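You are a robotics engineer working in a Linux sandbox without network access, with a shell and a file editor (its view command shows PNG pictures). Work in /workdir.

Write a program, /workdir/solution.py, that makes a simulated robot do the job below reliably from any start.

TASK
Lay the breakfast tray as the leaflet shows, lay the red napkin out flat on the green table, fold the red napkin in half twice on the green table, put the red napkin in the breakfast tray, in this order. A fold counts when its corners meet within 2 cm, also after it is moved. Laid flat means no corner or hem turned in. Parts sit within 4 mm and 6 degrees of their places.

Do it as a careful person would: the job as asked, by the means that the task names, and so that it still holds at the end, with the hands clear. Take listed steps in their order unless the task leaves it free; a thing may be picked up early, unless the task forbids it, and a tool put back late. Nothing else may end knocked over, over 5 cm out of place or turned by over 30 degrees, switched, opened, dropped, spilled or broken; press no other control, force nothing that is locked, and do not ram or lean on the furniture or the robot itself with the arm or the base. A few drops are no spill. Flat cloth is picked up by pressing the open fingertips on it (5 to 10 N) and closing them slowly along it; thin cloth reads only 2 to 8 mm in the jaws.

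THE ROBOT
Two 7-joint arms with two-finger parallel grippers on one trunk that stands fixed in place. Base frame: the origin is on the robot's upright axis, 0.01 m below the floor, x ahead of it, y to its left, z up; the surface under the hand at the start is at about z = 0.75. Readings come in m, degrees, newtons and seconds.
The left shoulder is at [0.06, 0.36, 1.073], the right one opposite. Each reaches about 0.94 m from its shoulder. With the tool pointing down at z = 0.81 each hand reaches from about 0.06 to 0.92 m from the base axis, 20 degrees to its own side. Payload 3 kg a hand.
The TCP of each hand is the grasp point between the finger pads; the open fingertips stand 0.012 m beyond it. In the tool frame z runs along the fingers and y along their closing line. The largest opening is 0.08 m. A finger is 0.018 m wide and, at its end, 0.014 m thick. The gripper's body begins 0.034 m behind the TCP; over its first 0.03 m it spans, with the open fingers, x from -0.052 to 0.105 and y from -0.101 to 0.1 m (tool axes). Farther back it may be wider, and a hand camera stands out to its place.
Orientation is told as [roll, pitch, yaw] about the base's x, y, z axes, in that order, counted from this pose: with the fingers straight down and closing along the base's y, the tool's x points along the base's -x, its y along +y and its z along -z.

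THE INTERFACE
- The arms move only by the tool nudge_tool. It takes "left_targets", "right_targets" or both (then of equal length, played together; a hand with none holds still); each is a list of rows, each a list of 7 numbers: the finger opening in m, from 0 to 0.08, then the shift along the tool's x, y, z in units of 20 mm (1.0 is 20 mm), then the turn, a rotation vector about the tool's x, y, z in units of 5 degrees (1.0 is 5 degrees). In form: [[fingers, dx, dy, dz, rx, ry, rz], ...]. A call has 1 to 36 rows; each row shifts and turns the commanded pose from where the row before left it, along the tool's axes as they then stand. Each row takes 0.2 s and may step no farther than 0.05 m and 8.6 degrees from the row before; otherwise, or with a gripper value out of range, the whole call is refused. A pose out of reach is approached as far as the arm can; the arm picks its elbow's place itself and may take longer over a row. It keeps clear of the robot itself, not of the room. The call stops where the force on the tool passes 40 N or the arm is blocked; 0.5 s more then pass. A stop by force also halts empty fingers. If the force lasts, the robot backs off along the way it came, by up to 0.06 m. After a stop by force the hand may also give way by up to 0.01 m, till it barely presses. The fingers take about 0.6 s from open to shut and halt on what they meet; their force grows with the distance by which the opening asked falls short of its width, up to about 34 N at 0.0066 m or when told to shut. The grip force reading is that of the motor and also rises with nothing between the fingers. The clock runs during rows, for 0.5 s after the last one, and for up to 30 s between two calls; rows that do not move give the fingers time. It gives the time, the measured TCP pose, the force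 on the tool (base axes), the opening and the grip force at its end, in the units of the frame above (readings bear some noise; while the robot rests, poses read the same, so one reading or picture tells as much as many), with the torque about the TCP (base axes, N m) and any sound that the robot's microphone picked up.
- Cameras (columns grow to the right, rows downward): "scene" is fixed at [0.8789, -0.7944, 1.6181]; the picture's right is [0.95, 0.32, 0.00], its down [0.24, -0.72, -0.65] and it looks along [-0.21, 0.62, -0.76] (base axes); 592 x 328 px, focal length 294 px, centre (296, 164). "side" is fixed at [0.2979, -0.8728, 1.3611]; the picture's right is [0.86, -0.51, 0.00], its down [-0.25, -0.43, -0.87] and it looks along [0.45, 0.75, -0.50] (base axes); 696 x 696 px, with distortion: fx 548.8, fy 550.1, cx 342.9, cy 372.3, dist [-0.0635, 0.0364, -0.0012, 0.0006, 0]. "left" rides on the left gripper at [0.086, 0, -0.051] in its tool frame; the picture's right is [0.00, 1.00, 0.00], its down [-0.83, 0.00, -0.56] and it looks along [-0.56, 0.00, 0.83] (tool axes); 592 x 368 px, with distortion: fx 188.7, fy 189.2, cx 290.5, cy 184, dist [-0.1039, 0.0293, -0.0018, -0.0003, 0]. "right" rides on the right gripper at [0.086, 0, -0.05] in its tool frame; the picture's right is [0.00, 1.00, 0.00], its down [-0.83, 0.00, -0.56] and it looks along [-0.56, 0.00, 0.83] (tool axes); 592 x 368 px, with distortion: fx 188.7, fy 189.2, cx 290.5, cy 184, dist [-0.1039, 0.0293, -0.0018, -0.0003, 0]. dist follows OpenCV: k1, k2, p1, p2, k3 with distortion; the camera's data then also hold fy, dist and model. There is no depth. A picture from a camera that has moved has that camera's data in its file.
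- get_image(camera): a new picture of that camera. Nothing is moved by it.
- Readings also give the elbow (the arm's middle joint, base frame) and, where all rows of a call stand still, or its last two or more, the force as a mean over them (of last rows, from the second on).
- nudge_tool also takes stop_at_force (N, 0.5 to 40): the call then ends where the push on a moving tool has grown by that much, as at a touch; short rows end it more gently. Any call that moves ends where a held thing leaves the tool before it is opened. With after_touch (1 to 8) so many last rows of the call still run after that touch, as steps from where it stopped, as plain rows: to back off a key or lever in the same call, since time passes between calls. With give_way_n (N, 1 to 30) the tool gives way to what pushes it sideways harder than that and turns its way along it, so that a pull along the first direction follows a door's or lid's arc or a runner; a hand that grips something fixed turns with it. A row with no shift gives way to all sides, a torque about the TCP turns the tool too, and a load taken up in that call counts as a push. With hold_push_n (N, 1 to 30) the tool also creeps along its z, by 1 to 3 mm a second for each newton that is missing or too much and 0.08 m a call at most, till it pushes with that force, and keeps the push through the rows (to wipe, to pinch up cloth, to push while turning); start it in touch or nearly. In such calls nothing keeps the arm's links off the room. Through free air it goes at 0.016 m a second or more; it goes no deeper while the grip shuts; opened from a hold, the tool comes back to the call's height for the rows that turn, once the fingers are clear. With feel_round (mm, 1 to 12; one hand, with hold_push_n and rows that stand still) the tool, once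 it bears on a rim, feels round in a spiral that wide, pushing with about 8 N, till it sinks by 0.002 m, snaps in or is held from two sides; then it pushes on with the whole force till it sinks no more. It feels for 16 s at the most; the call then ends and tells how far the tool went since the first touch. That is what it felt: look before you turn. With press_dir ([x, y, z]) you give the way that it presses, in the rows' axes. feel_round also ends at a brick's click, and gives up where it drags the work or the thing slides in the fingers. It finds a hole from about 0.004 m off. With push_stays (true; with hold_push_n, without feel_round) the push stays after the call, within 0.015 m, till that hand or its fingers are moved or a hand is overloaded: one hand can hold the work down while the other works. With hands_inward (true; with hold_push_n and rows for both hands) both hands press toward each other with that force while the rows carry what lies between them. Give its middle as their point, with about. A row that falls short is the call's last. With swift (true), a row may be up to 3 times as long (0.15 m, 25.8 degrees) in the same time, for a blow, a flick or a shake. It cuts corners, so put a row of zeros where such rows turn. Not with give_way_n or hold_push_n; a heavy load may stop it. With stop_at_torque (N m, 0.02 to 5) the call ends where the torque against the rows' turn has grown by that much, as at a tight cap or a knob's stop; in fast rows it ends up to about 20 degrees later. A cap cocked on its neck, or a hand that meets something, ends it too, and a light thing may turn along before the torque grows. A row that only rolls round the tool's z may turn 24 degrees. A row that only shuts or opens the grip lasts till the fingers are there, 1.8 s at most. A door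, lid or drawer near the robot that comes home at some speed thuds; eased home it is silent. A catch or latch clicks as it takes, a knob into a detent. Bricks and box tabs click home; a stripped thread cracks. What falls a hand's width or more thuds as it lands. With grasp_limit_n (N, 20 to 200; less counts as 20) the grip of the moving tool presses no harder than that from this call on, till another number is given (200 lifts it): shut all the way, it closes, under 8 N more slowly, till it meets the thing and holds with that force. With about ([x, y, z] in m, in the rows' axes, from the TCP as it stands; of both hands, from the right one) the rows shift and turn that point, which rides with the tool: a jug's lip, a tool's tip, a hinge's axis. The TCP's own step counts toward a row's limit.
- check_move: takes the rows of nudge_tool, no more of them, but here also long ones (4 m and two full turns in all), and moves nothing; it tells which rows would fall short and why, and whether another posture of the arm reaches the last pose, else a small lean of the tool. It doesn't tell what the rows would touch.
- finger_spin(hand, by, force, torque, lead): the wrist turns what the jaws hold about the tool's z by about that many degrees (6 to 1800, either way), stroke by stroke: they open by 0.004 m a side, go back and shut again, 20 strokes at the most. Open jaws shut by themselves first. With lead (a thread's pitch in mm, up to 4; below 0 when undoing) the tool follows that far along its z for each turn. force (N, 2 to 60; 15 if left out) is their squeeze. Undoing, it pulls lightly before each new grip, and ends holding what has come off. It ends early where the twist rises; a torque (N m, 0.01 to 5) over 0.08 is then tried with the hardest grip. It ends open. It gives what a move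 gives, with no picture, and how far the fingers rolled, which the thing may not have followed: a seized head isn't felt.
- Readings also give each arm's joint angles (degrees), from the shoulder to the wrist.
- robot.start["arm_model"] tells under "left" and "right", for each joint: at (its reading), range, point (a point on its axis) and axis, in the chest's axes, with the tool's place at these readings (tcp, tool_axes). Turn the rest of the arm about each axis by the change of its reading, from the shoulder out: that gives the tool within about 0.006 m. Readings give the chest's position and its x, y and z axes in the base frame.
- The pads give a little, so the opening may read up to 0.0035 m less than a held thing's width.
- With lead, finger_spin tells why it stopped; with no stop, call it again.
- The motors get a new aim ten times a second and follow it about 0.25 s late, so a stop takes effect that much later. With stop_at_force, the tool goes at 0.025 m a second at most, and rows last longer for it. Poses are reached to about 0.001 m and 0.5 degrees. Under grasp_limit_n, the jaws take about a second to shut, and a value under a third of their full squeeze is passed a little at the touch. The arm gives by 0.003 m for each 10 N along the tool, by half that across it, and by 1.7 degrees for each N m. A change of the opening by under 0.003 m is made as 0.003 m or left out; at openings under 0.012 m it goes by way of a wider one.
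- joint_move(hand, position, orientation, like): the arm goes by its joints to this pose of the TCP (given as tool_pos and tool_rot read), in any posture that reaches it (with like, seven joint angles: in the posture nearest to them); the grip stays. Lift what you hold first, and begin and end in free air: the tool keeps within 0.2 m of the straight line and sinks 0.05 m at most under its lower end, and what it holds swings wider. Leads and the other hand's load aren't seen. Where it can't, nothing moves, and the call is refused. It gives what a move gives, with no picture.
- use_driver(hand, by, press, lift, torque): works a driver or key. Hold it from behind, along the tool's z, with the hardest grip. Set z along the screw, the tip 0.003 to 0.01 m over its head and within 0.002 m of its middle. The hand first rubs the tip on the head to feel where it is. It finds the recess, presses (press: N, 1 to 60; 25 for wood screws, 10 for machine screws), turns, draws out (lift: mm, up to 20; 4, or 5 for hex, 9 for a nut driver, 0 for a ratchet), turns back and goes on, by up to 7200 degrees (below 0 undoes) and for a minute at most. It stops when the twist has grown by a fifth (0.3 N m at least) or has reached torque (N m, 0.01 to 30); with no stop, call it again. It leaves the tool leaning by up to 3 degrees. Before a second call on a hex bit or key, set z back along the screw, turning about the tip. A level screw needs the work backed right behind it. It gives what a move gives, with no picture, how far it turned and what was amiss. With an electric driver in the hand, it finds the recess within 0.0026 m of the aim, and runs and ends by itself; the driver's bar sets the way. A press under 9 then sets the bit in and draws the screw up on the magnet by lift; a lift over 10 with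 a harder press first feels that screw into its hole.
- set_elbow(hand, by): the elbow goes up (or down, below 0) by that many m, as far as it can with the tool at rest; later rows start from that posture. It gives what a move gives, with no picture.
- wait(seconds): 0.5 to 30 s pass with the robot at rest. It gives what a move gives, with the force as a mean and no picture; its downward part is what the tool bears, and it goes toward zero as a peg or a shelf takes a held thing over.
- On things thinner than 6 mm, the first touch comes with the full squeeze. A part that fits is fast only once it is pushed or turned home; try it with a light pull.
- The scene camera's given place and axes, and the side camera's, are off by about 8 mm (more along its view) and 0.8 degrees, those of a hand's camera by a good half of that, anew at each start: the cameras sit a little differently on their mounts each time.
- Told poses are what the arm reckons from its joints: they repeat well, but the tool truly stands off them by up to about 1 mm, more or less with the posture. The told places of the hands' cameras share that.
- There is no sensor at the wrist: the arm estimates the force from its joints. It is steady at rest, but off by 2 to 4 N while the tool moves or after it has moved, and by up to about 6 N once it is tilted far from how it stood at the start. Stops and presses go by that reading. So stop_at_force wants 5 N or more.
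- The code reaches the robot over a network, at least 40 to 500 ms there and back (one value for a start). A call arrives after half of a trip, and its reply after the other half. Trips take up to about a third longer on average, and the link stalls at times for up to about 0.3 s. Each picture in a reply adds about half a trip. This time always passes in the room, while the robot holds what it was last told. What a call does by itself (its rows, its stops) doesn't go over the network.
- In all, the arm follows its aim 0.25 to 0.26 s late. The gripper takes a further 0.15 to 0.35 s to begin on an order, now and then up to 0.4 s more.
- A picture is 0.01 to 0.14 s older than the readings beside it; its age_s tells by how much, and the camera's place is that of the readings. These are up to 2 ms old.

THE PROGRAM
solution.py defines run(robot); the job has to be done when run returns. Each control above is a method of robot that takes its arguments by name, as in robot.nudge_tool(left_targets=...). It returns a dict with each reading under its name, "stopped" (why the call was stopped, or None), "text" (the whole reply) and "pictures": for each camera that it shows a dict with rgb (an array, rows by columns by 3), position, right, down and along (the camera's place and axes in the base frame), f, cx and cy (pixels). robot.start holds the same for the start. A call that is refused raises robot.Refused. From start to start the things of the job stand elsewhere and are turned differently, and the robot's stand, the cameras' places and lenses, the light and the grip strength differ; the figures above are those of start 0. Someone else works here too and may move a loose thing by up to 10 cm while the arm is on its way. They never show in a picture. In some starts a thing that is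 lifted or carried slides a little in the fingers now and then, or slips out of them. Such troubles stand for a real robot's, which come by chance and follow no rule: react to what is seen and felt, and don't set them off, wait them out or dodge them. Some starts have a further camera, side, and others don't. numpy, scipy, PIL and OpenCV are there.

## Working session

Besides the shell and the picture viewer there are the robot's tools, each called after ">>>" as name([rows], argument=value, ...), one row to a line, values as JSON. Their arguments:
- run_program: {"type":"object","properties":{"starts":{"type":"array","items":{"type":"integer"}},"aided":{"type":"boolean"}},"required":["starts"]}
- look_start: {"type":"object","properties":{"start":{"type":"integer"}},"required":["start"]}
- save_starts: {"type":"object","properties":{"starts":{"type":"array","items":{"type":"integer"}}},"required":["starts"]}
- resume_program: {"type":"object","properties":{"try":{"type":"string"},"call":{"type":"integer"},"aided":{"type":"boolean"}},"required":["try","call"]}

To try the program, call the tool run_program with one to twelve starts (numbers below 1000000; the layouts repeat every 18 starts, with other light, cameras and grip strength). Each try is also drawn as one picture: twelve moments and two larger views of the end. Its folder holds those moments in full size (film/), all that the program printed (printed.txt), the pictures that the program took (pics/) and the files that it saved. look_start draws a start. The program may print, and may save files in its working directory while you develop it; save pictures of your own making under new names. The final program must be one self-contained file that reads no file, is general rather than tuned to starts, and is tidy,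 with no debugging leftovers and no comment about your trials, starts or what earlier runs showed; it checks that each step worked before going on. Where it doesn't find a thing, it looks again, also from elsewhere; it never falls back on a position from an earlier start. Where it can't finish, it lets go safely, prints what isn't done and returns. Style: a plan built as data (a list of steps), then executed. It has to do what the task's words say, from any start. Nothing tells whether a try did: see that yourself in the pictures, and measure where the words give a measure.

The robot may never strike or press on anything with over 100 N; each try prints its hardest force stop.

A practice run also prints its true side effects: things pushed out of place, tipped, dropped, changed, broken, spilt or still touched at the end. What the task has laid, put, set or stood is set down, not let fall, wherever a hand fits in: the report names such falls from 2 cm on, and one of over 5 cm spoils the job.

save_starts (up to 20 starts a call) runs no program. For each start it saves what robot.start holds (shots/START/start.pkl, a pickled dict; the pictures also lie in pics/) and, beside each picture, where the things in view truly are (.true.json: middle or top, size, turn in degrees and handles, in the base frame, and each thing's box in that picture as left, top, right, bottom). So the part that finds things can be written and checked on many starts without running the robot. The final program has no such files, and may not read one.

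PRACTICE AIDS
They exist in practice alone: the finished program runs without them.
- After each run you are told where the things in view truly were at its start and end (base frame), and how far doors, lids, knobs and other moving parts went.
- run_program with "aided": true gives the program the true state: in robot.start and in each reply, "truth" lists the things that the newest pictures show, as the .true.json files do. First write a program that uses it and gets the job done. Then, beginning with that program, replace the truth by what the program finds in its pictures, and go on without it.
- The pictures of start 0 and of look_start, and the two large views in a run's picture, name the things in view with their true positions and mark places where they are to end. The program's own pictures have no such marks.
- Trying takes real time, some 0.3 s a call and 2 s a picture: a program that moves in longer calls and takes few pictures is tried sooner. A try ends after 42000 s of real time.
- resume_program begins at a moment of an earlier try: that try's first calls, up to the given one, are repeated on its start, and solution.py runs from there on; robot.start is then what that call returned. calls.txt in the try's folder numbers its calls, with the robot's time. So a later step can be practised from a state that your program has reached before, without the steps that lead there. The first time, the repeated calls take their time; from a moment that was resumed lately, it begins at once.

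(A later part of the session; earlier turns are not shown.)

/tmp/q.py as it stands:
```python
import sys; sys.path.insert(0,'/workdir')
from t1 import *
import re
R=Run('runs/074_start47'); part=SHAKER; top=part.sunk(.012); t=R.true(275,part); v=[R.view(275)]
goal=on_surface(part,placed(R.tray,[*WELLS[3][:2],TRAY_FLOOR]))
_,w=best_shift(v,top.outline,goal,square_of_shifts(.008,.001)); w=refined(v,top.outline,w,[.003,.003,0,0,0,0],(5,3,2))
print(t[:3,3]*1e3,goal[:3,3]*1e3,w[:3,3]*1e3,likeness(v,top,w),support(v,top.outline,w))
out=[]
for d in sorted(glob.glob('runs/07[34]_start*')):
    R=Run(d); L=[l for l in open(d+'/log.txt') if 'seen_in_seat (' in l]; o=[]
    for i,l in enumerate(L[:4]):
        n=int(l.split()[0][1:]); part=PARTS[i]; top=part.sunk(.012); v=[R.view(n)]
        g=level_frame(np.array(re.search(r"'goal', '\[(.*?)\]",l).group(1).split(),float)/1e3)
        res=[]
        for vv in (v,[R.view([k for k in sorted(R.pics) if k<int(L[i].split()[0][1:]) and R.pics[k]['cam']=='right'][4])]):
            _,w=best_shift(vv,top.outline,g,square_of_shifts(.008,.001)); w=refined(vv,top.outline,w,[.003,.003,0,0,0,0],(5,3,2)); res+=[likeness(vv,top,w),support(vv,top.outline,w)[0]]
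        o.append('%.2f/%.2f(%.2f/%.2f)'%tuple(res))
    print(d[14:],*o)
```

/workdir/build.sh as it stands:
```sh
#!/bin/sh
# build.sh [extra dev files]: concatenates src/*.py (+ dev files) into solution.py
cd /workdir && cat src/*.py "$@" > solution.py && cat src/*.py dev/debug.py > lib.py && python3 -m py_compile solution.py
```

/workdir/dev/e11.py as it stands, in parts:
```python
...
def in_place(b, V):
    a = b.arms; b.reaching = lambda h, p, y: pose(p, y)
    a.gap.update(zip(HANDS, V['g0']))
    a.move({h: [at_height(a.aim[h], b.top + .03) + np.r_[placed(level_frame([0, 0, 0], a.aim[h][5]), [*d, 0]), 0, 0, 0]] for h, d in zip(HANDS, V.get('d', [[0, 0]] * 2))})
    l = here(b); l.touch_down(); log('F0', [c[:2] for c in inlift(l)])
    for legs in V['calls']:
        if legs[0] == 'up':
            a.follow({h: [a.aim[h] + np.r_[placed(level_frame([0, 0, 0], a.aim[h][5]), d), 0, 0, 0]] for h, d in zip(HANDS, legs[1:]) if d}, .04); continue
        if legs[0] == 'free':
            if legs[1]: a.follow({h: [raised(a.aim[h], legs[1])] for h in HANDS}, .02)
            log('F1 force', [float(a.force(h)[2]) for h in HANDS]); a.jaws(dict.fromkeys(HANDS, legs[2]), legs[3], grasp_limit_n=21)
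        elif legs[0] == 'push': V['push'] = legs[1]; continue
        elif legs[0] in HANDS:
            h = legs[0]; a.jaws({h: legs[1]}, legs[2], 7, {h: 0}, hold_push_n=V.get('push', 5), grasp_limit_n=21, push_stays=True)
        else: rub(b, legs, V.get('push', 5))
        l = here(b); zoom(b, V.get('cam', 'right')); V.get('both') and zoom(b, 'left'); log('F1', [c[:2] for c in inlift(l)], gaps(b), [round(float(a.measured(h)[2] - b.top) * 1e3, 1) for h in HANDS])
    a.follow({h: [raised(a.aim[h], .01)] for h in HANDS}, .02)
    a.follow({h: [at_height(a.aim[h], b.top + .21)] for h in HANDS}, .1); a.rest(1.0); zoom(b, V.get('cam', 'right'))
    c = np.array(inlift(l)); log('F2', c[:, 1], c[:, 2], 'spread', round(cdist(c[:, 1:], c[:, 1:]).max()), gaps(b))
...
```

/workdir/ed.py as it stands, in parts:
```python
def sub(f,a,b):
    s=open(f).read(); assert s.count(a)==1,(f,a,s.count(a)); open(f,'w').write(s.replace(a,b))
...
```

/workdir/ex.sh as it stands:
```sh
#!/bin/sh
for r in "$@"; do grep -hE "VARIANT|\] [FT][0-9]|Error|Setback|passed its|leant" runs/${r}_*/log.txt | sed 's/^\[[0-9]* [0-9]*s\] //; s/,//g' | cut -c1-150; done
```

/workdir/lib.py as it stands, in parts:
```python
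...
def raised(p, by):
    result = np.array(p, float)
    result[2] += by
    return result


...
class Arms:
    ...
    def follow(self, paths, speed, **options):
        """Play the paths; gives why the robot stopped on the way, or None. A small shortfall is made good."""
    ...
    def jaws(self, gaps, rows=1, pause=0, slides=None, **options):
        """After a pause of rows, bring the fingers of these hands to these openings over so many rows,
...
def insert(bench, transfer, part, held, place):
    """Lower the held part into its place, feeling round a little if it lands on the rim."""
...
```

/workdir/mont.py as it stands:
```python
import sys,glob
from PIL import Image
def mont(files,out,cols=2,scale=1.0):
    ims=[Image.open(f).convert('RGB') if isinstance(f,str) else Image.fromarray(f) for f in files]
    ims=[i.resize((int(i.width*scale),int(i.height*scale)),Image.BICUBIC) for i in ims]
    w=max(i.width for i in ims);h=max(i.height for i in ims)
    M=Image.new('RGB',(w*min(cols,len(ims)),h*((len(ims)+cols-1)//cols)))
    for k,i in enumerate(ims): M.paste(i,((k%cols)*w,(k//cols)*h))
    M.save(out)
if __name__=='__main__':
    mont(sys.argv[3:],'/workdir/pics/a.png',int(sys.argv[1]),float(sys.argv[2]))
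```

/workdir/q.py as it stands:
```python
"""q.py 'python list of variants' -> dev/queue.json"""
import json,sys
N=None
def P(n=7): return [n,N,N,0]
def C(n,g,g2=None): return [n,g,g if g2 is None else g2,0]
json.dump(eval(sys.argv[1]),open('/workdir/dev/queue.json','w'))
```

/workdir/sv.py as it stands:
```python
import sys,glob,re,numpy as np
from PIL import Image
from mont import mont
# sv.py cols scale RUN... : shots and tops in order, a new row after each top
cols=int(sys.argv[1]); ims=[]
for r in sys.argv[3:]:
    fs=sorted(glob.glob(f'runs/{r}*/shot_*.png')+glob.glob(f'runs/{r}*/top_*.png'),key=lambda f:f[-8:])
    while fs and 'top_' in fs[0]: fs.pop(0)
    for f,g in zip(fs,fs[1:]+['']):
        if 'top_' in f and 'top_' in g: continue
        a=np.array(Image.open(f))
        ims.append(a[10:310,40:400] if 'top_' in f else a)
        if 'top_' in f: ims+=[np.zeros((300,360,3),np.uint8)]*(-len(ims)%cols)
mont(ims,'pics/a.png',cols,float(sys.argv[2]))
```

>>> resume_program(try="092_start57", call=345, aided=true)

```text
start 57: the program ran to its end; ended at 660 s after 18 calls; force stops 0; side effects: red napkin is still touched; picture: runs/099_start57/film.png
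truly, at the start (base frame, m): blue juice glass middle [0.822, 0.163, 0.784], turned -35.0 degrees; white egg cup middle [0.513, 0.113, 0.769], turned -177.0 degrees; small honey jar middle [0.625, 0.07, 0.766], turned 128.0 degrees; salt shaker middle [0.408, 0.079, 0.775], turned 156.0 degrees; white egg middle [0.696, 0.129, 0.763], turned -167.0 degrees; red napkin middle [0.656, -0.207, 0.765], its own corners [[0.631, -0.09, 0.763], [0.567, -0.216, 0.746], [0.634, -0.255, 0.767], [0.748, -0.198, 0.743]], 26% lying open; green table top [0.705, -0.159, 0.743], turned -87.0 degrees; breakfast tray top [0.537, -0.492, 0.749], turned -87.0 degrees; egg rest middle [0.435, 0.239, 0.75], turned -87.0 degrees; breakfast tray middle [0.571, -0.49, 0.752], turned -87.0 degrees
truly, at the end (base frame, m): blue juice glass middle [0.687, -0.406, 0.79], turned -35.0 degrees; white egg cup middle [0.691, -0.464, 0.775], turned 63.0 degrees; small honey jar middle [0.692, -0.522, 0.772], turned 174.0 degrees; salt shaker middle [0.696, -0.574, 0.781], turned -160.0 degrees; white egg middle [0.691, -0.464, 0.813], turned 153.0 degrees; red napkin middle [0.603, 0.099, 0.874], its own corners [[0.658, 0.028, 0.792], [0.638, 0.026, 0.8], [0.63, 0.028, 0.77], [0.649, 0.039, 0.77]], 5% lying open; green table top [0.705, -0.159, 0.743], turned -87.0 degrees; breakfast tray top [0.537, -0.492, 0.749], turned -87.0 degrees; egg rest middle [0.435, 0.239, 0.75], turned -87.0 degrees
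```

>>> resume_program(try="092_start57", call=345, aided=true)

```text
start 57: the program ran to its end; ended at 654 s after 13 calls; force stops 0; side effects: red napkin is still touched; picture: runs/100_start57/film.png
truly, at the start (base frame, m): blue juice glass middle [0.822, 0.163, 0.784], turned -35.0 degrees; white egg cup middle [0.513, 0.113, 0.769], turned -177.0 degrees; small honey jar middle [0.625, 0.07, 0.766], turned 128.0 degrees; salt shaker middle [0.408, 0.079, 0.775], turned 156.0 degrees; white egg middle [0.696, 0.129, 0.763], turned -167.0 degrees; red napkin middle [0.656, -0.207, 0.765], its own corners [[0.631, -0.09, 0.763], [0.567, -0.216, 0.746], [0.634, -0.255, 0.767], [0.748, -0.198, 0.743]], 26% lying open; green table top [0.705, -0.159, 0.743], turned -87.0 degrees; breakfast tray top [0.537, -0.492, 0.749], turned -87.0 degrees; egg rest middle [0.435, 0.239, 0.75], turned -87.0 degrees; breakfast tray middle [0.571, -0.49, 0.752], turned -87.0 degrees
truly, at the end (base frame, m): blue juice glass middle [0.687, -0.406, 0.79], turned -35.0 degrees; white egg cup middle [0.691, -0.464, 0.775], turned 63.0 degrees; small honey jar middle [0.692, -0.522, 0.772], turned 174.0 degrees; salt shaker middle [0.696, -0.574, 0.781], turned -160.0 degrees; white egg middle [0.691, -0.464, 0.813], turned 153.0 degrees; red napkin middle [0.59, 0.115, 0.857], its own corners [[0.647, 0.03, 0.78], [0.631, 0.031, 0.796], [0.537, 0.089, 0.743], [0.623, 0.118, 0.743]], 9% lying open; green table top [0.705, -0.159, 0.743], turned -87.0 degrees; breakfast tray top [0.537, -0.492, 0.749], turned -87.0 degrees; egg rest middle [0.435, 0.239, 0.75], turned -87.0 degrees
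```

>>> resume_program(try="092_start57", call=345, aided=true)

```text
start 57: the program ran to its end; ended at 648 s after 13 calls; force stops 0; side effects: red napkin is still touched; picture: runs/101_start57/film.png
truly, at the start (base frame, m): blue juice glass middle [0.822, 0.163, 0.784], turned -35.0 degrees; white egg cup middle [0.513, 0.113, 0.769], turned -177.0 degrees; small honey jar middle [0.625, 0.07, 0.766], turned 128.0 degrees; salt shaker middle [0.408, 0.079, 0.775], turned 156.0 degrees; white egg middle [0.696, 0.129, 0.763], turned -167.0 degrees; red napkin middle [0.656, -0.207, 0.765], its own corners [[0.631, -0.09, 0.763], [0.567, -0.216, 0.746], [0.634, -0.255, 0.767], [0.748, -0.198, 0.743]], 26% lying open; green table top [0.705, -0.159, 0.743], turned -87.0 degrees; breakfast tray top [0.537, -0.492, 0.749], turned -87.0 degrees; egg rest middle [0.435, 0.239, 0.75], turned -87.0 degrees; breakfast tray middle [0.571, -0.49, 0.752], turned -87.0 degrees
truly, at the end (base frame, m): blue juice glass middle [0.687, -0.406, 0.79], turned -35.0 degrees; white egg cup middle [0.691, -0.464, 0.775], turned 63.0 degrees; small honey jar middle [0.692, -0.522, 0.772], turned 174.0 degrees; salt shaker middle [0.696, -0.574, 0.781], turned -160.0 degrees; white egg middle [0.691, -0.464, 0.813], turned 153.0 degrees; red napkin middle [0.597, 0.112, 0.86], its own corners [[0.672, 0.051, 0.793], [0.633, 0.036, 0.787], [0.567, 0.057, 0.743], [0.631, 0.099, 0.743]], 10% lying open; green table top [0.705, -0.159, 0.743], turned -87.0 degrees; breakfast tray top [0.537, -0.492, 0.749], turned -87.0 degrees; egg rest middle [0.435, 0.239, 0.75], turned -87.0 degrees
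```

```bash
cd /workdir; ls runs | tail -4; ./ex.sh 099 100 101; python3 sv.py 5 1 099 100 101
```

```text
098_start57
099_start57
100_start57
101_start57
VARIANT {'src': '092_start57' 'g0': [0.08 0.08] 'push': 9 'calls': [[[7 None None 0] [5 0.045 0.045 0]] ['free' 0.006 0.055 1] [[7 None None 0] [4 0.0
F0 [[185 -93] [-177 -83] [-189 -93] [188 -96]]
F1 [[168 -93] [-159 -84] [-172 -94] [171 -96]] [45.0 45.0] [13.8 14.9]
F1 force [-0.5 1.2]
F1 [[170 -93] [-163 -83] [-176 -92] [173 -95]] [55.2 54.9] [16.3 15.7]
F1 [[160 -90] [-149 -85] [-162 -93] [163 -93]] [26.0 26.0] [13.9 15.1]
F1 [[149 -90] [-144 -82] [-160 -87] [159 -87]] [3.1 3.1] [13.9 15.1]
F2 [-90 -82 -77 -76] [50 58 28 28] spread 31 [3.1 3.1]
VARIANT {'src': '092_start57' 'g0': [0.08 0.08] 'push': 9 'd': [[0 -0.004] [0 0.004]] 'calls': [[[7 None None 0] [8 0.026 0.026 0]] [[4 0 0 0]]]}
F0 [[190 -92] [-172 -83] [-185 -93] [192 -96]]
F1 [[162 -94] [-147 -85] [-158 -94] [165 -95]] [26.4 24.5] [14.0 14.9]
F1 [[153 -91] [-144 -81] [-158 -86] [162 -90]] [2.5 14.3] [13.9 14.9]
F2 [-83 -75  22   5] [38 54  1  1] spread 111 [2.5 14.3]
VARIANT {'src': '092_start57' 'g0': [0.08 0.08] 'push': 9 'd': [[0 0.004] [0 -0.004]] 'calls': [[[7 None None 0] [8 0.026 0.026 0]] [[4 0 0 0]]]}
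F0 [[181 -93] [-180 -83] [-193 -93] [184 -96]]
F1 [[155 -94] [-153 -86] [-165 -95] [159 -95]] [25.7 24.5] [13.9 15.0]
F1 [[148 -82] [-148 -82] [-160 -90] [160 -84]] [2.5 14.6] [14.0 15.0]
F2 [-77 -70 -20 -15] [51 45  1  1] spread 80 [2.2 14.6]
```

View /workdir/pics/a.png

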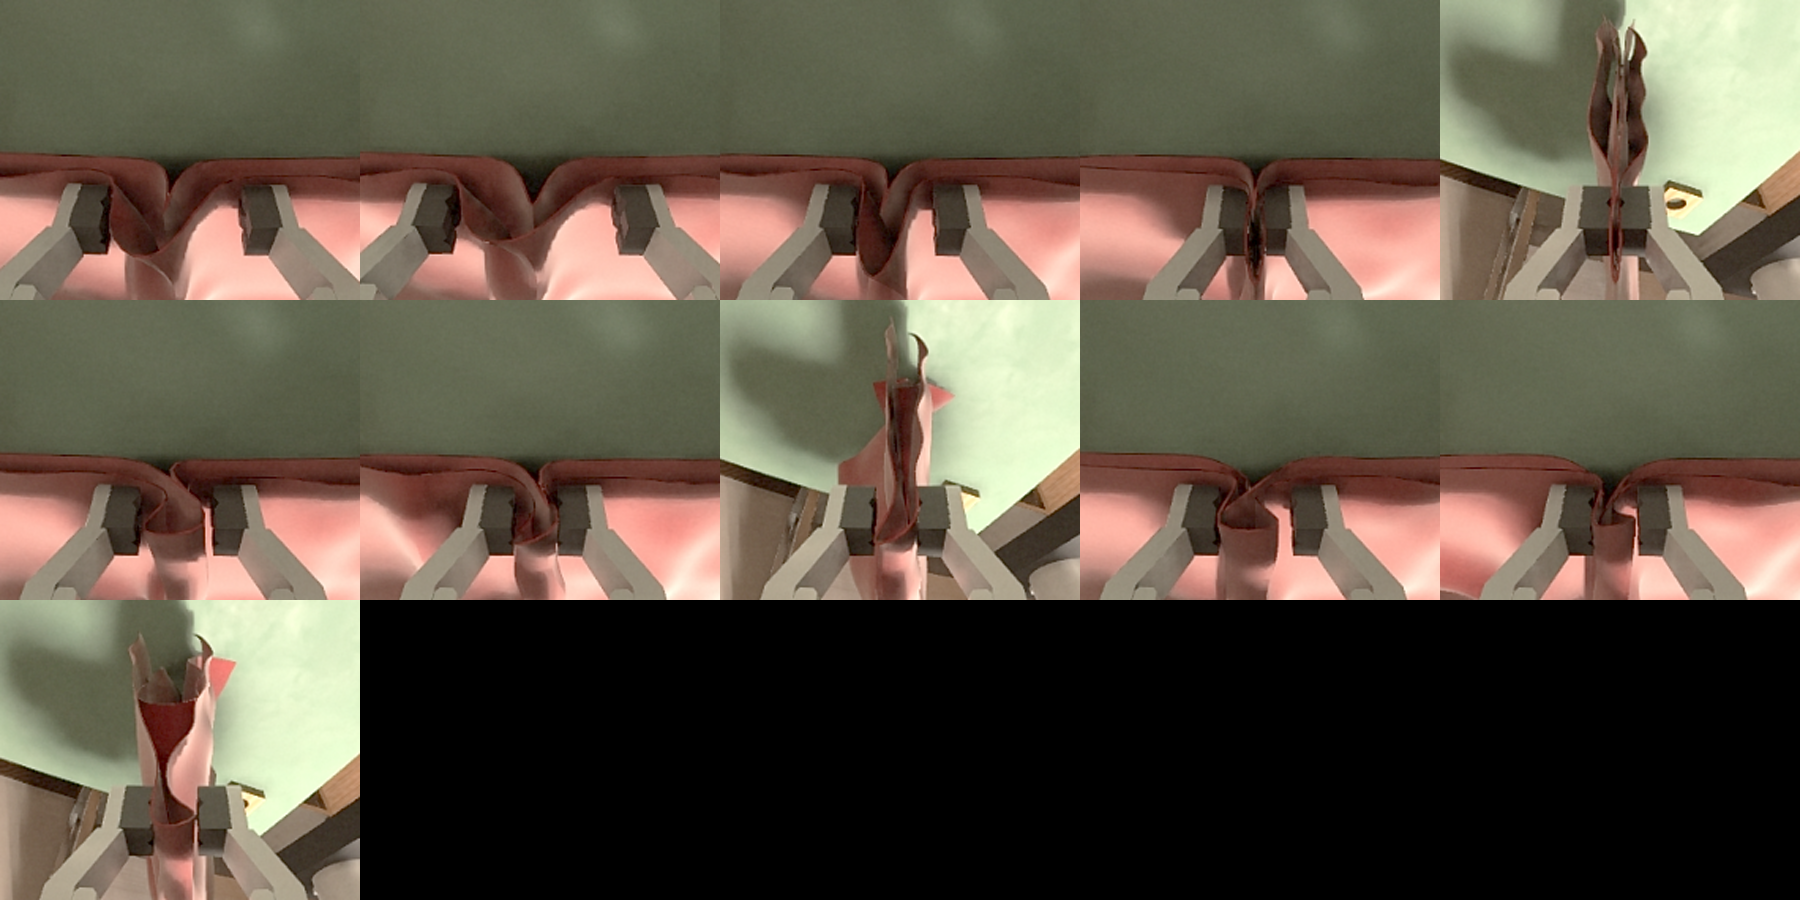

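```bash
cd /workdir && python3 q.py "[dict(src='092_start57',g0=[.08,.08],push=9,calls=[[P(),C(8,.022)],['free',.009,.046,1],[P(10),C(4,.02)],[C(4,0)]]), dict(src='092_start57',g0=[.08,.08],push=9,calls=[[P(),C(10,0,.022)],['free1',.009,.046,1],[P(10),C(4,0,.02)],[C(4,0)]])]"
cat > /tmp/e.py <<'EOF'
import sys; sys.path.insert(0,'/workdir')
from ed import *
sub('dev/e11.py',"        elif legs[0] == 'push'","""        elif legs[0] == 'free1':
            h = V.get('cam', 'right'); a.follow({h: [raised(a.aim[h], legs[1])]}, .02); a.jaws({h: legs[2]}, legs[3], grasp_limit_n=21)
        elif legs[0] == 'push'""")
EOF
python3 /tmp/e.py; ./build.sh dev/debug.py dev/cd.py dev/e11.py
```

```text
(no output)
```

>>> resume_program(try="092_start57", call=345, aided=true)

```text
start 57: the program ran to its end; ended at 656 s after 18 calls; force stops 0; side effects: red napkin is still touched; picture: runs/102_start57/film.png
truly, at the start (base frame, m): blue juice glass middle [0.822, 0.163, 0.784], turned -35.0 degrees; white egg cup middle [0.513, 0.113, 0.769], turned -177.0 degrees; small honey jar middle [0.625, 0.07, 0.766], turned 128.0 degrees; salt shaker middle [0.408, 0.079, 0.775], turned 156.0 degrees; white egg middle [0.696, 0.129, 0.763], turned -167.0 degrees; red napkin middle [0.656, -0.207, 0.765], its own corners [[0.631, -0.09, 0.763], [0.567, -0.216, 0.746], [0.634, -0.255, 0.767], [0.748, -0.198, 0.743]], 26% lying open; green table top [0.705, -0.159, 0.743], turned -87.0 degrees; breakfast tray top [0.537, -0.492, 0.749], turned -87.0 degrees; egg rest middle [0.435, 0.239, 0.75], turned -87.0 degrees; breakfast tray middle [0.571, -0.49, 0.752], turned -87.0 degrees
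truly, at the end (base frame, m): blue juice glass middle [0.687, -0.406, 0.79], turned -35.0 degrees; white egg cup middle [0.691, -0.464, 0.775], turned 63.0 degrees; small honey jar middle [0.692, -0.522, 0.772], turned 174.0 degrees; salt shaker middle [0.696, -0.574, 0.781], turned -160.0 degrees; white egg middle [0.691, -0.464, 0.813], turned 153.0 degrees; red napkin middle [0.603, 0.097, 0.876], its own corners [[0.659, 0.029, 0.791], [0.637, 0.021, 0.804], [0.644, 0.007, 0.793], [0.651, 0.042, 0.771]], 7% lying open; green table top [0.705, -0.159, 0.743], turned -87.0 degrees; breakfast tray top [0.537, -0.492, 0.749], turned -87.0 degrees; egg rest middle [0.435, 0.239, 0.75], turned -87.0 degrees
```

>>> resume_program(try="092_start57", call=345, aided=true)

```text
start 57: the program ran to its end; ended at 655 s after 18 calls; force stops 0; side effects: red napkin is still touched; picture: runs/103_start57/film.png
truly, at the start (base frame, m): blue juice glass middle [0.822, 0.163, 0.784], turned -35.0 degrees; white egg cup middle [0.513, 0.113, 0.769], turned -177.0 degrees; small honey jar middle [0.625, 0.07, 0.766], turned 128.0 degrees; salt shaker middle [0.408, 0.079, 0.775], turned 156.0 degrees; white egg middle [0.696, 0.129, 0.763], turned -167.0 degrees; red napkin middle [0.656, -0.207, 0.765], its own corners [[0.631, -0.09, 0.763], [0.567, -0.216, 0.746], [0.634, -0.255, 0.767], [0.748, -0.198, 0.743]], 26% lying open; green table top [0.705, -0.159, 0.743], turned -87.0 degrees; breakfast tray top [0.537, -0.492, 0.749], turned -87.0 degrees; egg rest middle [0.435, 0.239, 0.75], turned -87.0 degrees; breakfast tray middle [0.571, -0.49, 0.752], turned -87.0 degrees
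truly, at the end (base frame, m): blue juice glass middle [0.687, -0.406, 0.79], turned -35.0 degrees; white egg cup middle [0.691, -0.464, 0.775], turned 63.0 degrees; small honey jar middle [0.692, -0.522, 0.772], turned 174.0 degrees; salt shaker middle [0.696, -0.574, 0.781], turned -160.0 degrees; white egg middle [0.691, -0.464, 0.813], turned 153.0 degrees; red napkin middle [0.603, 0.098, 0.874], its own corners [[0.657, 0.026, 0.792], [0.637, 0.024, 0.8], [0.63, 0.026, 0.771], [0.649, 0.04, 0.771]], 5% lying open; green table top [0.705, -0.159, 0.743], turned -87.0 degrees; breakfast tray top [0.537, -0.492, 0.749], turned -87.0 degrees; egg rest middle [0.435, 0.239, 0.75], turned -87.0 degrees
```

```bash
cd /workdir; ./ex.sh 102 103; python3 sv.py 5 1 102 103
```

```text
VARIANT {'src': '092_start57' 'g0': [0.08 0.08] 'push': 9 'calls': [[[7 None None 0] [8 0.022 0.022 0]] ['free' 0.009 0.046 1] [[10 None None 0] [4 0.
F0 [[185 -93] [-177 -82] [-189 -93] [188 -97]]
F1 [[156 -93] [-146 -87] [-159 -95] [163 -92]] [20.5 20.1] [13.6 14.7]
F1 force [0.6 -0.5]
F1 [[156 -93] [-147 -86] [-160 -95] [163 -93]] [46.2 46.2] [18.8 19.0]
F1 [[145 -92] [-136 -86] [-148 -95] [157 -89]] [19.8 18.9] [14.0 15.1]
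F1 [[144 -92] [-134 -87] [-146 -95] [157 -89]] [3.1 3.1] [14.0 15.1]
F2 [ -90  -86 -102  -75] [49 62 51 29] spread 35 [2.8 2.8]
VARIANT {'src': '092_start57' 'g0': [0.08 0.08] 'push': 9 'calls': [[[7 None None 0] [10 0 0.022 0]] ['free1' 0.009 0.046 1] [[10 None None 0] [4 0 0.
F0 [[185 -93] [-177 -82] [-189 -93] [188 -97]]
F1 [[157 -85] [-149 -77] [-162 -85] [161 -86]] [3.1 20.1] [13.5 14.7]
F1 [[157 -84] [-149 -76] [-162 -84] [161 -85]] [3.1 46.5] [13.5 19.5]
F1 [[145 -93] [-139 -85] [-159 -88] [160 -86]] [3.1 20.1] [13.5 15.2]
F1 [[144 -93] [-139 -86] [-160 -88] [160 -85]] [3.1 3.1] [13.6 15.1]
F2 [-91 -84 -78 -76] [50 58 29 29] spread 30 [3.1 3.1]
```

View /workdir/pics/a.png

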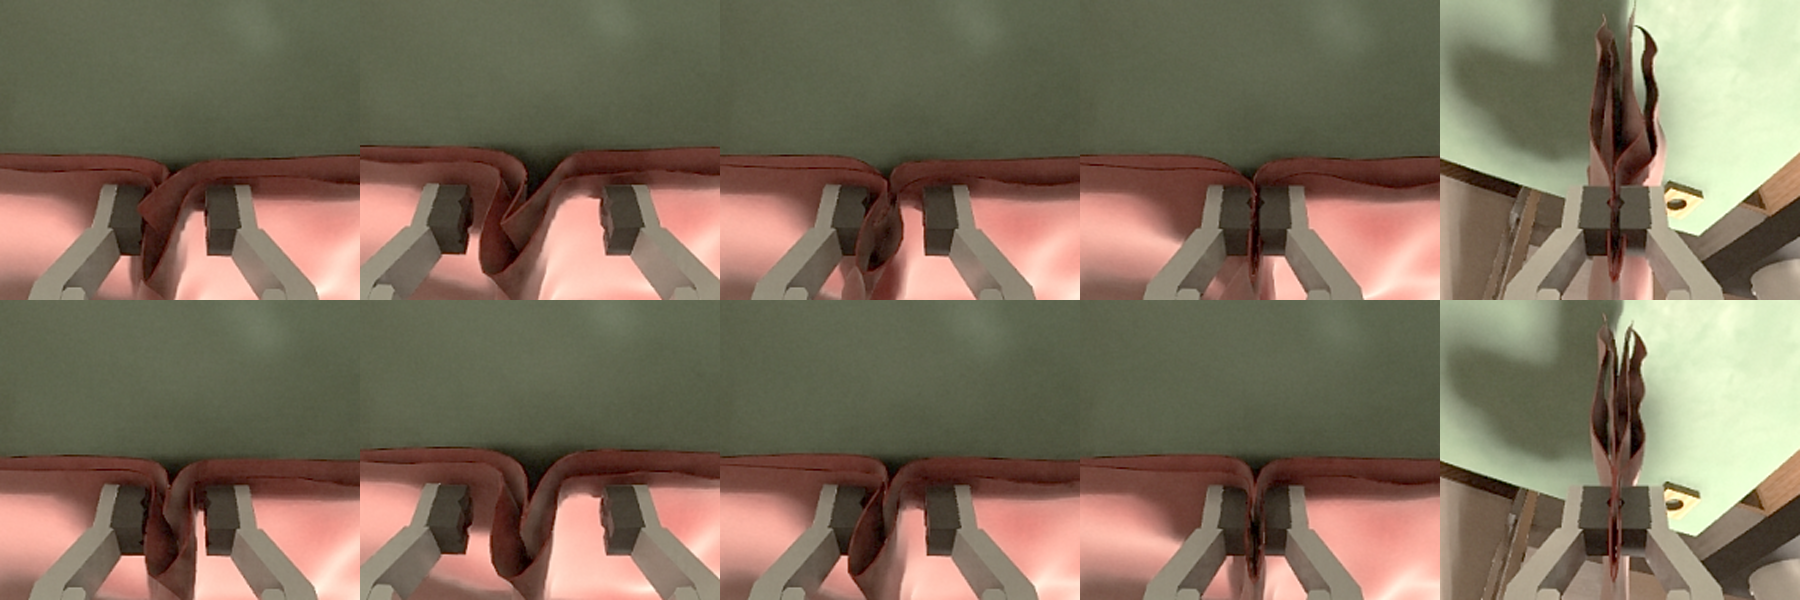

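```bash
cd /workdir && sed -i "s/log('F1 force', \[float(a.force(h)\[2\]) for h in HANDS\]);/log('F1 force', [float(a.force(h)[2]) for h in HANDS], [a.state[h + '_gripper_force'] for h in HANDS]); legs[1] < 0 and zoom(b, V.get('cam', 'right'));/" dev/e11.py && ./build.sh dev/debug.py dev/cd.py dev/e11.py && python3 q.py "[dict(src='092_start57',g0=[.08,.08],push=9,calls=[[P(),C(8,.022)],['free',.017,.0035,4],['free',-.012,0,1]])]"
```

```text
(no output)
```

>>> resume_program(try="092_start57", call=345, aided=true)

```text
start 57: the program ran to its end; ended at 659 s after 18 calls; force stops 0; side effects: red napkin is still touched; picture: runs/104_start57/film.png
truly, at the start (base frame, m): blue juice glass middle [0.822, 0.163, 0.784], turned -35.0 degrees; white egg cup middle [0.513, 0.113, 0.769], turned -177.0 degrees; small honey jar middle [0.625, 0.07, 0.766], turned 128.0 degrees; salt shaker middle [0.408, 0.079, 0.775], turned 156.0 degrees; white egg middle [0.696, 0.129, 0.763], turned -167.0 degrees; red napkin middle [0.656, -0.207, 0.765], its own corners [[0.631, -0.09, 0.763], [0.567, -0.216, 0.746], [0.634, -0.255, 0.767], [0.748, -0.198, 0.743]], 26% lying open; green table top [0.705, -0.159, 0.743], turned -87.0 degrees; breakfast tray top [0.537, -0.492, 0.749], turned -87.0 degrees; egg rest middle [0.435, 0.239, 0.75], turned -87.0 degrees; breakfast tray middle [0.571, -0.49, 0.752], turned -87.0 degrees
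truly, at the end (base frame, m): blue juice glass middle [0.687, -0.406, 0.79], turned -35.0 degrees; white egg cup middle [0.691, -0.464, 0.775], turned 63.0 degrees; small honey jar middle [0.692, -0.522, 0.772], turned 174.0 degrees; salt shaker middle [0.696, -0.574, 0.781], turned -160.0 degrees; white egg middle [0.691, -0.464, 0.813], turned 153.0 degrees; red napkin middle [0.605, 0.095, 0.871], its own corners [[0.66, 0.022, 0.788], [0.639, 0.018, 0.795], [0.643, 0.01, 0.784], [0.658, 0.021, 0.786]], 5% lying open; green table top [0.705, -0.159, 0.743], turned -87.0 degrees; breakfast tray top [0.537, -0.492, 0.749], turned -87.0 degrees; egg rest middle [0.435, 0.239, 0.75], turned -87.0 degrees
```

```bash
cd /workdir; ./ex.sh 104; python3 sv.py 3 1.5 104
```

```text
VARIANT {'src': '092_start57' 'g0': [0.08 0.08] 'push': 9 'calls': [[[7 None None 0] [8 0.022 0.022 0]] ['free' 0.017 0.0035 4] ['free' -0.012 0 1]]}
F0 [[185 -93] [-177 -82] [-189 -93] [188 -97]]
F1 [[157 -92] [-148 -86] [-160 -95] [162 -93]] [21.4 20.8] [13.6 14.7]
F1 force [0.5 -0.5] [0.1 0.0]
F1 [[144 -96] [-140 -89] [-150 -98] [148 -95]] [3.1 3.7] [27.2 27.1]
F1 force [16.0 6.4] [26.7 3.9]
F1 [[144 -95] [-140 -89] [-151 -97] [148 -95]] [3.1 3.4] [21.8 18.1]
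F2 [-97 -90 -98 -97] [46 53 42 44] spread 14 [3.1 3.4]
```

View /workdir/pics/a.png

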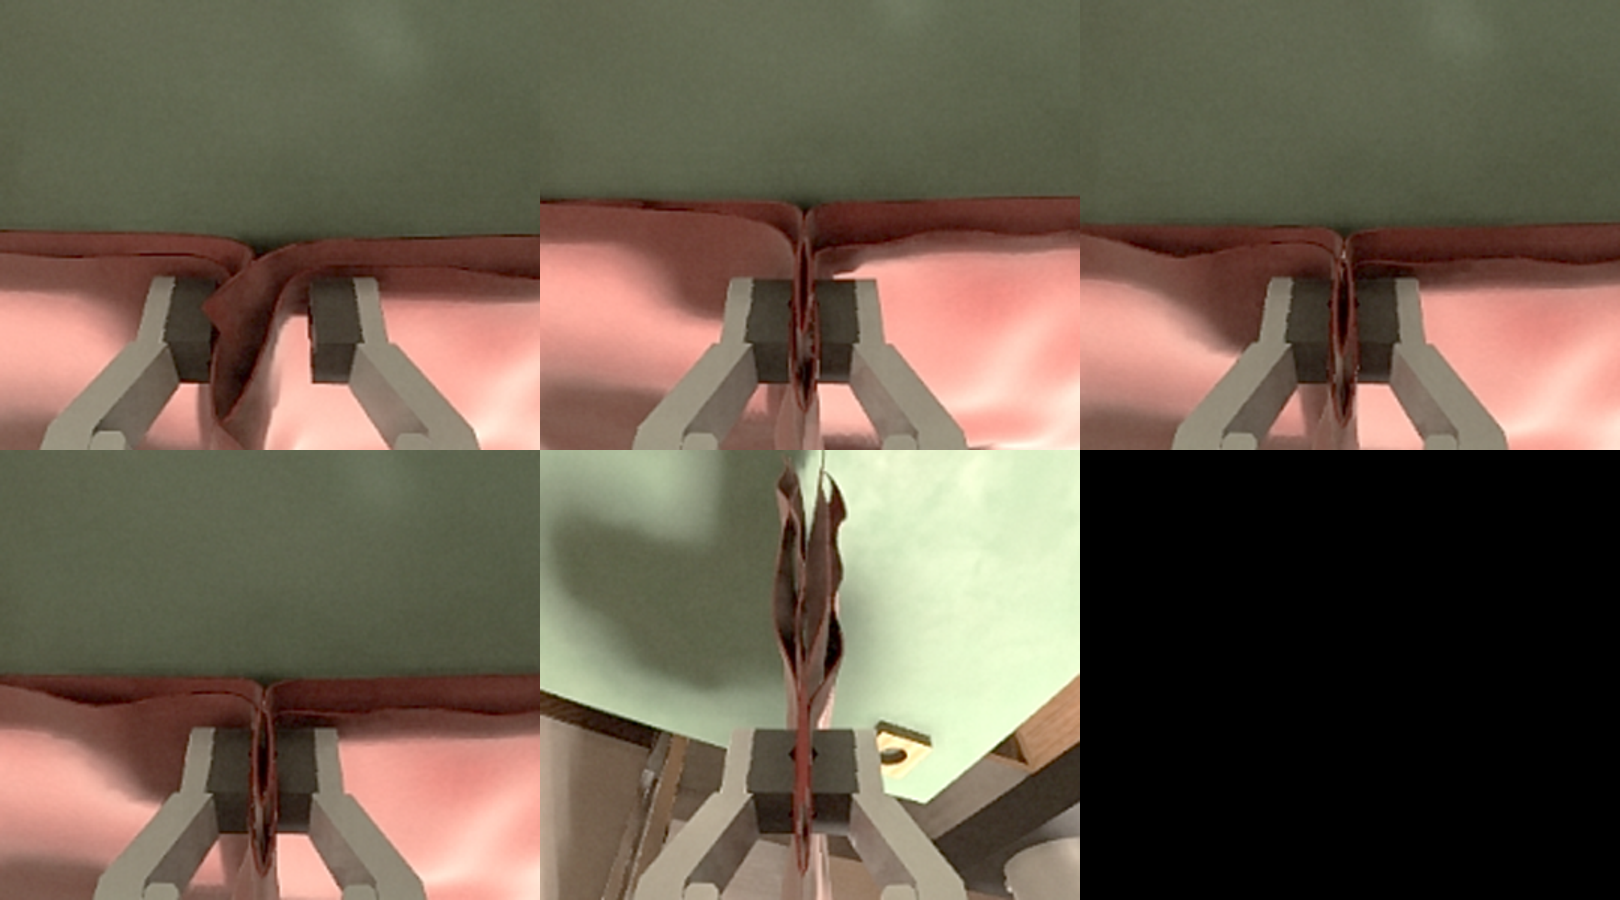

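```bash
cd /workdir
python3 q.py "[dict(src='092_start57',g0=[.08,.08],push=9,calls=[[P(),C(8,.022)],['free',.017,0,4]]), dict(src='092_start57',g0=[.08,.08],push=9,d=[[0,-.004],[0,.004]],calls=[[P(),C(8,.022)],['free',.017,0,4]]), dict(src='092_start57',g0=[.08,.08],push=9,d=[[0,.004],[0,-.004]],calls=[[P(),C(8,.026)],['free',.017,0,4]])]"
```

```text
(no output)
```

>>> resume_program(try="092_start57", call=345, aided=true)

```text
start 57: the program ran to its end; ended at 649 s after 14 calls; force stops 0; side effects: red napkin is still touched; picture: runs/105_start57/film.png
truly, at the start (base frame, m): blue juice glass middle [0.822, 0.163, 0.784], turned -35.0 degrees; white egg cup middle [0.513, 0.113, 0.769], turned -177.0 degrees; small honey jar middle [0.625, 0.07, 0.766], turned 128.0 degrees; salt shaker middle [0.408, 0.079, 0.775], turned 156.0 degrees; white egg middle [0.696, 0.129, 0.763], turned -167.0 degrees; red napkin middle [0.656, -0.207, 0.765], its own corners [[0.631, -0.09, 0.763], [0.567, -0.216, 0.746], [0.634, -0.255, 0.767], [0.748, -0.198, 0.743]], 26% lying open; green table top [0.705, -0.159, 0.743], turned -87.0 degrees; breakfast tray top [0.537, -0.492, 0.749], turned -87.0 degrees; egg rest middle [0.435, 0.239, 0.75], turned -87.0 degrees; breakfast tray middle [0.571, -0.49, 0.752], turned -87.0 degrees
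truly, at the end (base frame, m): blue juice glass middle [0.687, -0.406, 0.79], turned -35.0 degrees; white egg cup middle [0.691, -0.464, 0.775], turned 63.0 degrees; small honey jar middle [0.692, -0.522, 0.772], turned 174.0 degrees; salt shaker middle [0.696, -0.574, 0.781], turned -160.0 degrees; white egg middle [0.691, -0.464, 0.813], turned 153.0 degrees; red napkin middle [0.605, 0.094, 0.866], its own corners [[0.66, 0.018, 0.787], [0.642, 0.019, 0.79], [0.645, 0.015, 0.774], [0.655, 0.021, 0.776]], 5% lying open; green table top [0.705, -0.159, 0.743], turned -87.0 degrees; breakfast tray top [0.537, -0.492, 0.749], turned -87.0 degrees; egg rest middle [0.435, 0.239, 0.75], turned -87.0 degrees
```

>>> resume_program(try="092_start57", call=345, aided=true)

```text
start 57: the program ran to its end; ended at 657 s after 14 calls; force stops 0; side effects: red napkin is still touched; picture: runs/106_start57/film.png
truly, at the start (base frame, m): blue juice glass middle [0.822, 0.163, 0.784], turned -35.0 degrees; white egg cup middle [0.513, 0.113, 0.769], turned -177.0 degrees; small honey jar middle [0.625, 0.07, 0.766], turned 128.0 degrees; salt shaker middle [0.408, 0.079, 0.775], turned 156.0 degrees; white egg middle [0.696, 0.129, 0.763], turned -167.0 degrees; red napkin middle [0.656, -0.207, 0.765], its own corners [[0.631, -0.09, 0.763], [0.567, -0.216, 0.746], [0.634, -0.255, 0.767], [0.748, -0.198, 0.743]], 26% lying open; green table top [0.705, -0.159, 0.743], turned -87.0 degrees; breakfast tray top [0.537, -0.492, 0.749], turned -87.0 degrees; egg rest middle [0.435, 0.239, 0.75], turned -87.0 degrees; breakfast tray middle [0.571, -0.49, 0.752], turned -87.0 degrees
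truly, at the end (base frame, m): blue juice glass middle [0.687, -0.406, 0.79], turned -35.0 degrees; white egg cup middle [0.691, -0.464, 0.775], turned 63.0 degrees; small honey jar middle [0.692, -0.522, 0.772], turned 174.0 degrees; salt shaker middle [0.696, -0.574, 0.781], turned -160.0 degrees; white egg middle [0.691, -0.464, 0.813], turned 153.0 degrees; red napkin middle [0.603, 0.097, 0.859], its own corners [[0.648, 0.026, 0.776], [0.635, 0.024, 0.785], [0.631, 0.024, 0.756], [0.649, 0.031, 0.757]], 6% lying open; green table top [0.705, -0.159, 0.743], turned -87.0 degrees; breakfast tray top [0.537, -0.492, 0.749], turned -87.0 degrees; egg rest middle [0.435, 0.239, 0.75], turned -87.0 degrees
```

>>> resume_program(try="092_start57", call=345, aided=true)

```text
start 57: the program ran to its end; ended at 651 s after 14 calls; force stops 0; side effects: red napkin is still touched; picture: runs/107_start57/film.png
truly, at the start (base frame, m): blue juice glass middle [0.822, 0.163, 0.784], turned -35.0 degrees; white egg cup middle [0.513, 0.113, 0.769], turned -177.0 degrees; small honey jar middle [0.625, 0.07, 0.766], turned 128.0 degrees; salt shaker middle [0.408, 0.079, 0.775], turned 156.0 degrees; white egg middle [0.696, 0.129, 0.763], turned -167.0 degrees; red napkin middle [0.656, -0.207, 0.765], its own corners [[0.631, -0.09, 0.763], [0.567, -0.216, 0.746], [0.634, -0.255, 0.767], [0.748, -0.198, 0.743]], 26% lying open; green table top [0.705, -0.159, 0.743], turned -87.0 degrees; breakfast tray top [0.537, -0.492, 0.749], turned -87.0 degrees; egg rest middle [0.435, 0.239, 0.75], turned -87.0 degrees; breakfast tray middle [0.571, -0.49, 0.752], turned -87.0 degrees
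truly, at the end (base frame, m): blue juice glass middle [0.687, -0.406, 0.79], turned -35.0 degrees; white egg cup middle [0.691, -0.464, 0.775], turned 63.0 degrees; small honey jar middle [0.692, -0.522, 0.772], turned 174.0 degrees; salt shaker middle [0.696, -0.574, 0.781], turned -160.0 degrees; white egg middle [0.691, -0.464, 0.813], turned 153.0 degrees; red napkin middle [0.601, 0.115, 0.837], its own corners [[0.669, 0.011, 0.79], [0.643, 0.023, 0.776], [0.614, 0.05, 0.743], [0.651, 0.171, 0.743]], 12% lying open; green table top [0.705, -0.159, 0.743], turned -87.0 degrees; breakfast tray top [0.537, -0.492, 0.749], turned -87.0 degrees; egg rest middle [0.435, 0.239, 0.75], turned -87.0 degrees
```

```bash
cd /workdir; ./ex.sh 105 106 107; python3 sv.py 3 1.2 105 106 107
```

```text
VARIANT {'src': '092_start57' 'g0': [0.08 0.08] 'push': 9 'calls': [[[7 None None 0] [8 0.022 0.022 0]] ['free' 0.017 0 4]]}
F0 [[185 -93] [-177 -82] [-189 -93] [188 -97]]
F1 [[157 -92] [-148 -86] [-160 -95] [162 -93]] [21.4 20.8] [13.6 14.7]
F1 force [0.6 -0.3] [0.1 0.0]
F1 [[144 -95] [-140 -86] [-148 -95] [148 -95]] [3.1 3.1] [27.2 27.4]
F2 [-100  -91  -96  -95] [45 48 32 34] spread 17 [3.1 3.1]
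VARIANT {'src': '092_start57' 'g0': [0.08 0.08] 'push': 9 'd': [[0 -0.004] [0 0.004]] 'calls': [[[7 None None 0] [8 0.022 0.022 0]] ['free' 0.017 0 4]
F0 [[189 -93] [-173 -83] [-186 -93] [191 -97]]
F1 [[160 -94] [-145 -84] [-157 -93] [165 -94]] [20.8 21.7] [14.0 14.9]
F1 force [-0.8 0.8] [0.1 0.1]
F1 [[144 -104] [-145 -81] [-163 -85] [165 -99]] [2.5 2.8] [27.3 27.7]
F2 [-88 -82 -81 -84] [34 43 14 15] spread 29 [2.5 2.8]
VARIANT {'src': '092_start57' 'g0': [0.08 0.08] 'push': 9 'd': [[0 0.004] [0 -0.004]] 'calls': [[[7 None None 0] [8 0.026 0.026 0]] ['free' 0.017 0 4]
F0 [[181 -93] [-180 -83] [-193 -93] [184 -96]]
F1 [[154 -94] [-153 -87] [-165 -95] [160 -94]] [26.4 24.5] [14.0 15.0]
F1 force [0.6 0.4] [0.1 0.1]
F1 [[153 -101] [-153 -87] [-165 -96] [162 -99]] [2.2 14.6] [27.9 27.0]
F2 [-111  -88  -50   37] [48 34  1  1] spread 155 [2.2 14.6]
```

View /workdir/pics/a.png

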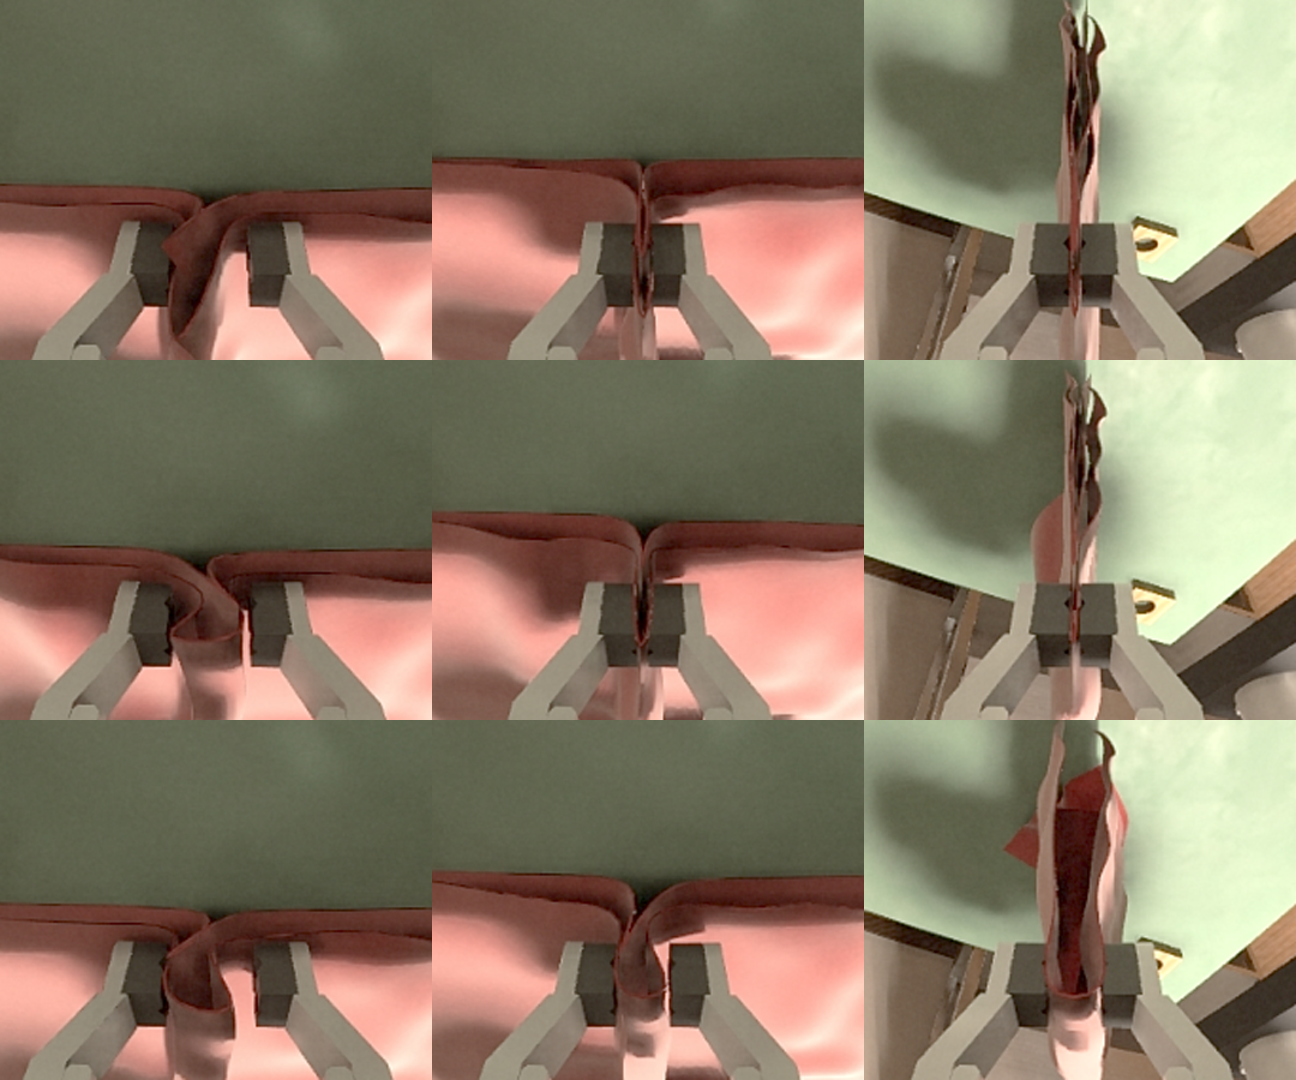

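```bash
cd /workdir && python3 q.py "[dict(src='092_start57',g0=[.08,.08],push=9,d=[[0,-.004],[0,.004]],calls=[[P(),C(8,.022)],['free',.018,.0035,4],['free',-.014,0,1]]), dict(src='092_start57',g0=[.08,.08],push=9,d=[[0,.004],[0,-.004]],calls=[[P(),C(7,.03)],['free',.009,.05,1],[P(10),C(4,.022)],['free',.018,.0035,4],['free',-.014,0,1]])]"
```

```text
(no output)
```

>>> resume_program(try="092_start57", call=345, aided=true)

```text
start 57: the program ran to its end; ended at 662 s after 18 calls; force stops 0; side effects: red napkin is still touched; picture: runs/108_start57/film.png
truly, at the start (base frame, m): blue juice glass middle [0.822, 0.163, 0.784], turned -35.0 degrees; white egg cup middle [0.513, 0.113, 0.769], turned -177.0 degrees; small honey jar middle [0.625, 0.07, 0.766], turned 128.0 degrees; salt shaker middle [0.408, 0.079, 0.775], turned 156.0 degrees; white egg middle [0.696, 0.129, 0.763], turned -167.0 degrees; red napkin middle [0.656, -0.207, 0.765], its own corners [[0.631, -0.09, 0.763], [0.567, -0.216, 0.746], [0.634, -0.255, 0.767], [0.748, -0.198, 0.743]], 26% lying open; green table top [0.705, -0.159, 0.743], turned -87.0 degrees; breakfast tray top [0.537, -0.492, 0.749], turned -87.0 degrees; egg rest middle [0.435, 0.239, 0.75], turned -87.0 degrees; breakfast tray middle [0.571, -0.49, 0.752], turned -87.0 degrees
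truly, at the end (base frame, m): blue juice glass middle [0.687, -0.406, 0.79], turned -35.0 degrees; white egg cup middle [0.691, -0.464, 0.775], turned 63.0 degrees; small honey jar middle [0.692, -0.522, 0.772], turned 174.0 degrees; salt shaker middle [0.696, -0.574, 0.781], turned -160.0 degrees; white egg middle [0.691, -0.464, 0.813], turned 153.0 degrees; red napkin middle [0.591, 0.111, 0.846], its own corners [[0.655, 0.028, 0.77], [0.645, 0.015, 0.794], [0.544, 0.077, 0.743], [0.639, 0.13, 0.743]], 10% lying open; green table top [0.705, -0.159, 0.743], turned -87.0 degrees; breakfast tray top [0.537, -0.492, 0.749], turned -87.0 degrees; egg rest middle [0.435, 0.239, 0.75], turned -87.0 degrees
```

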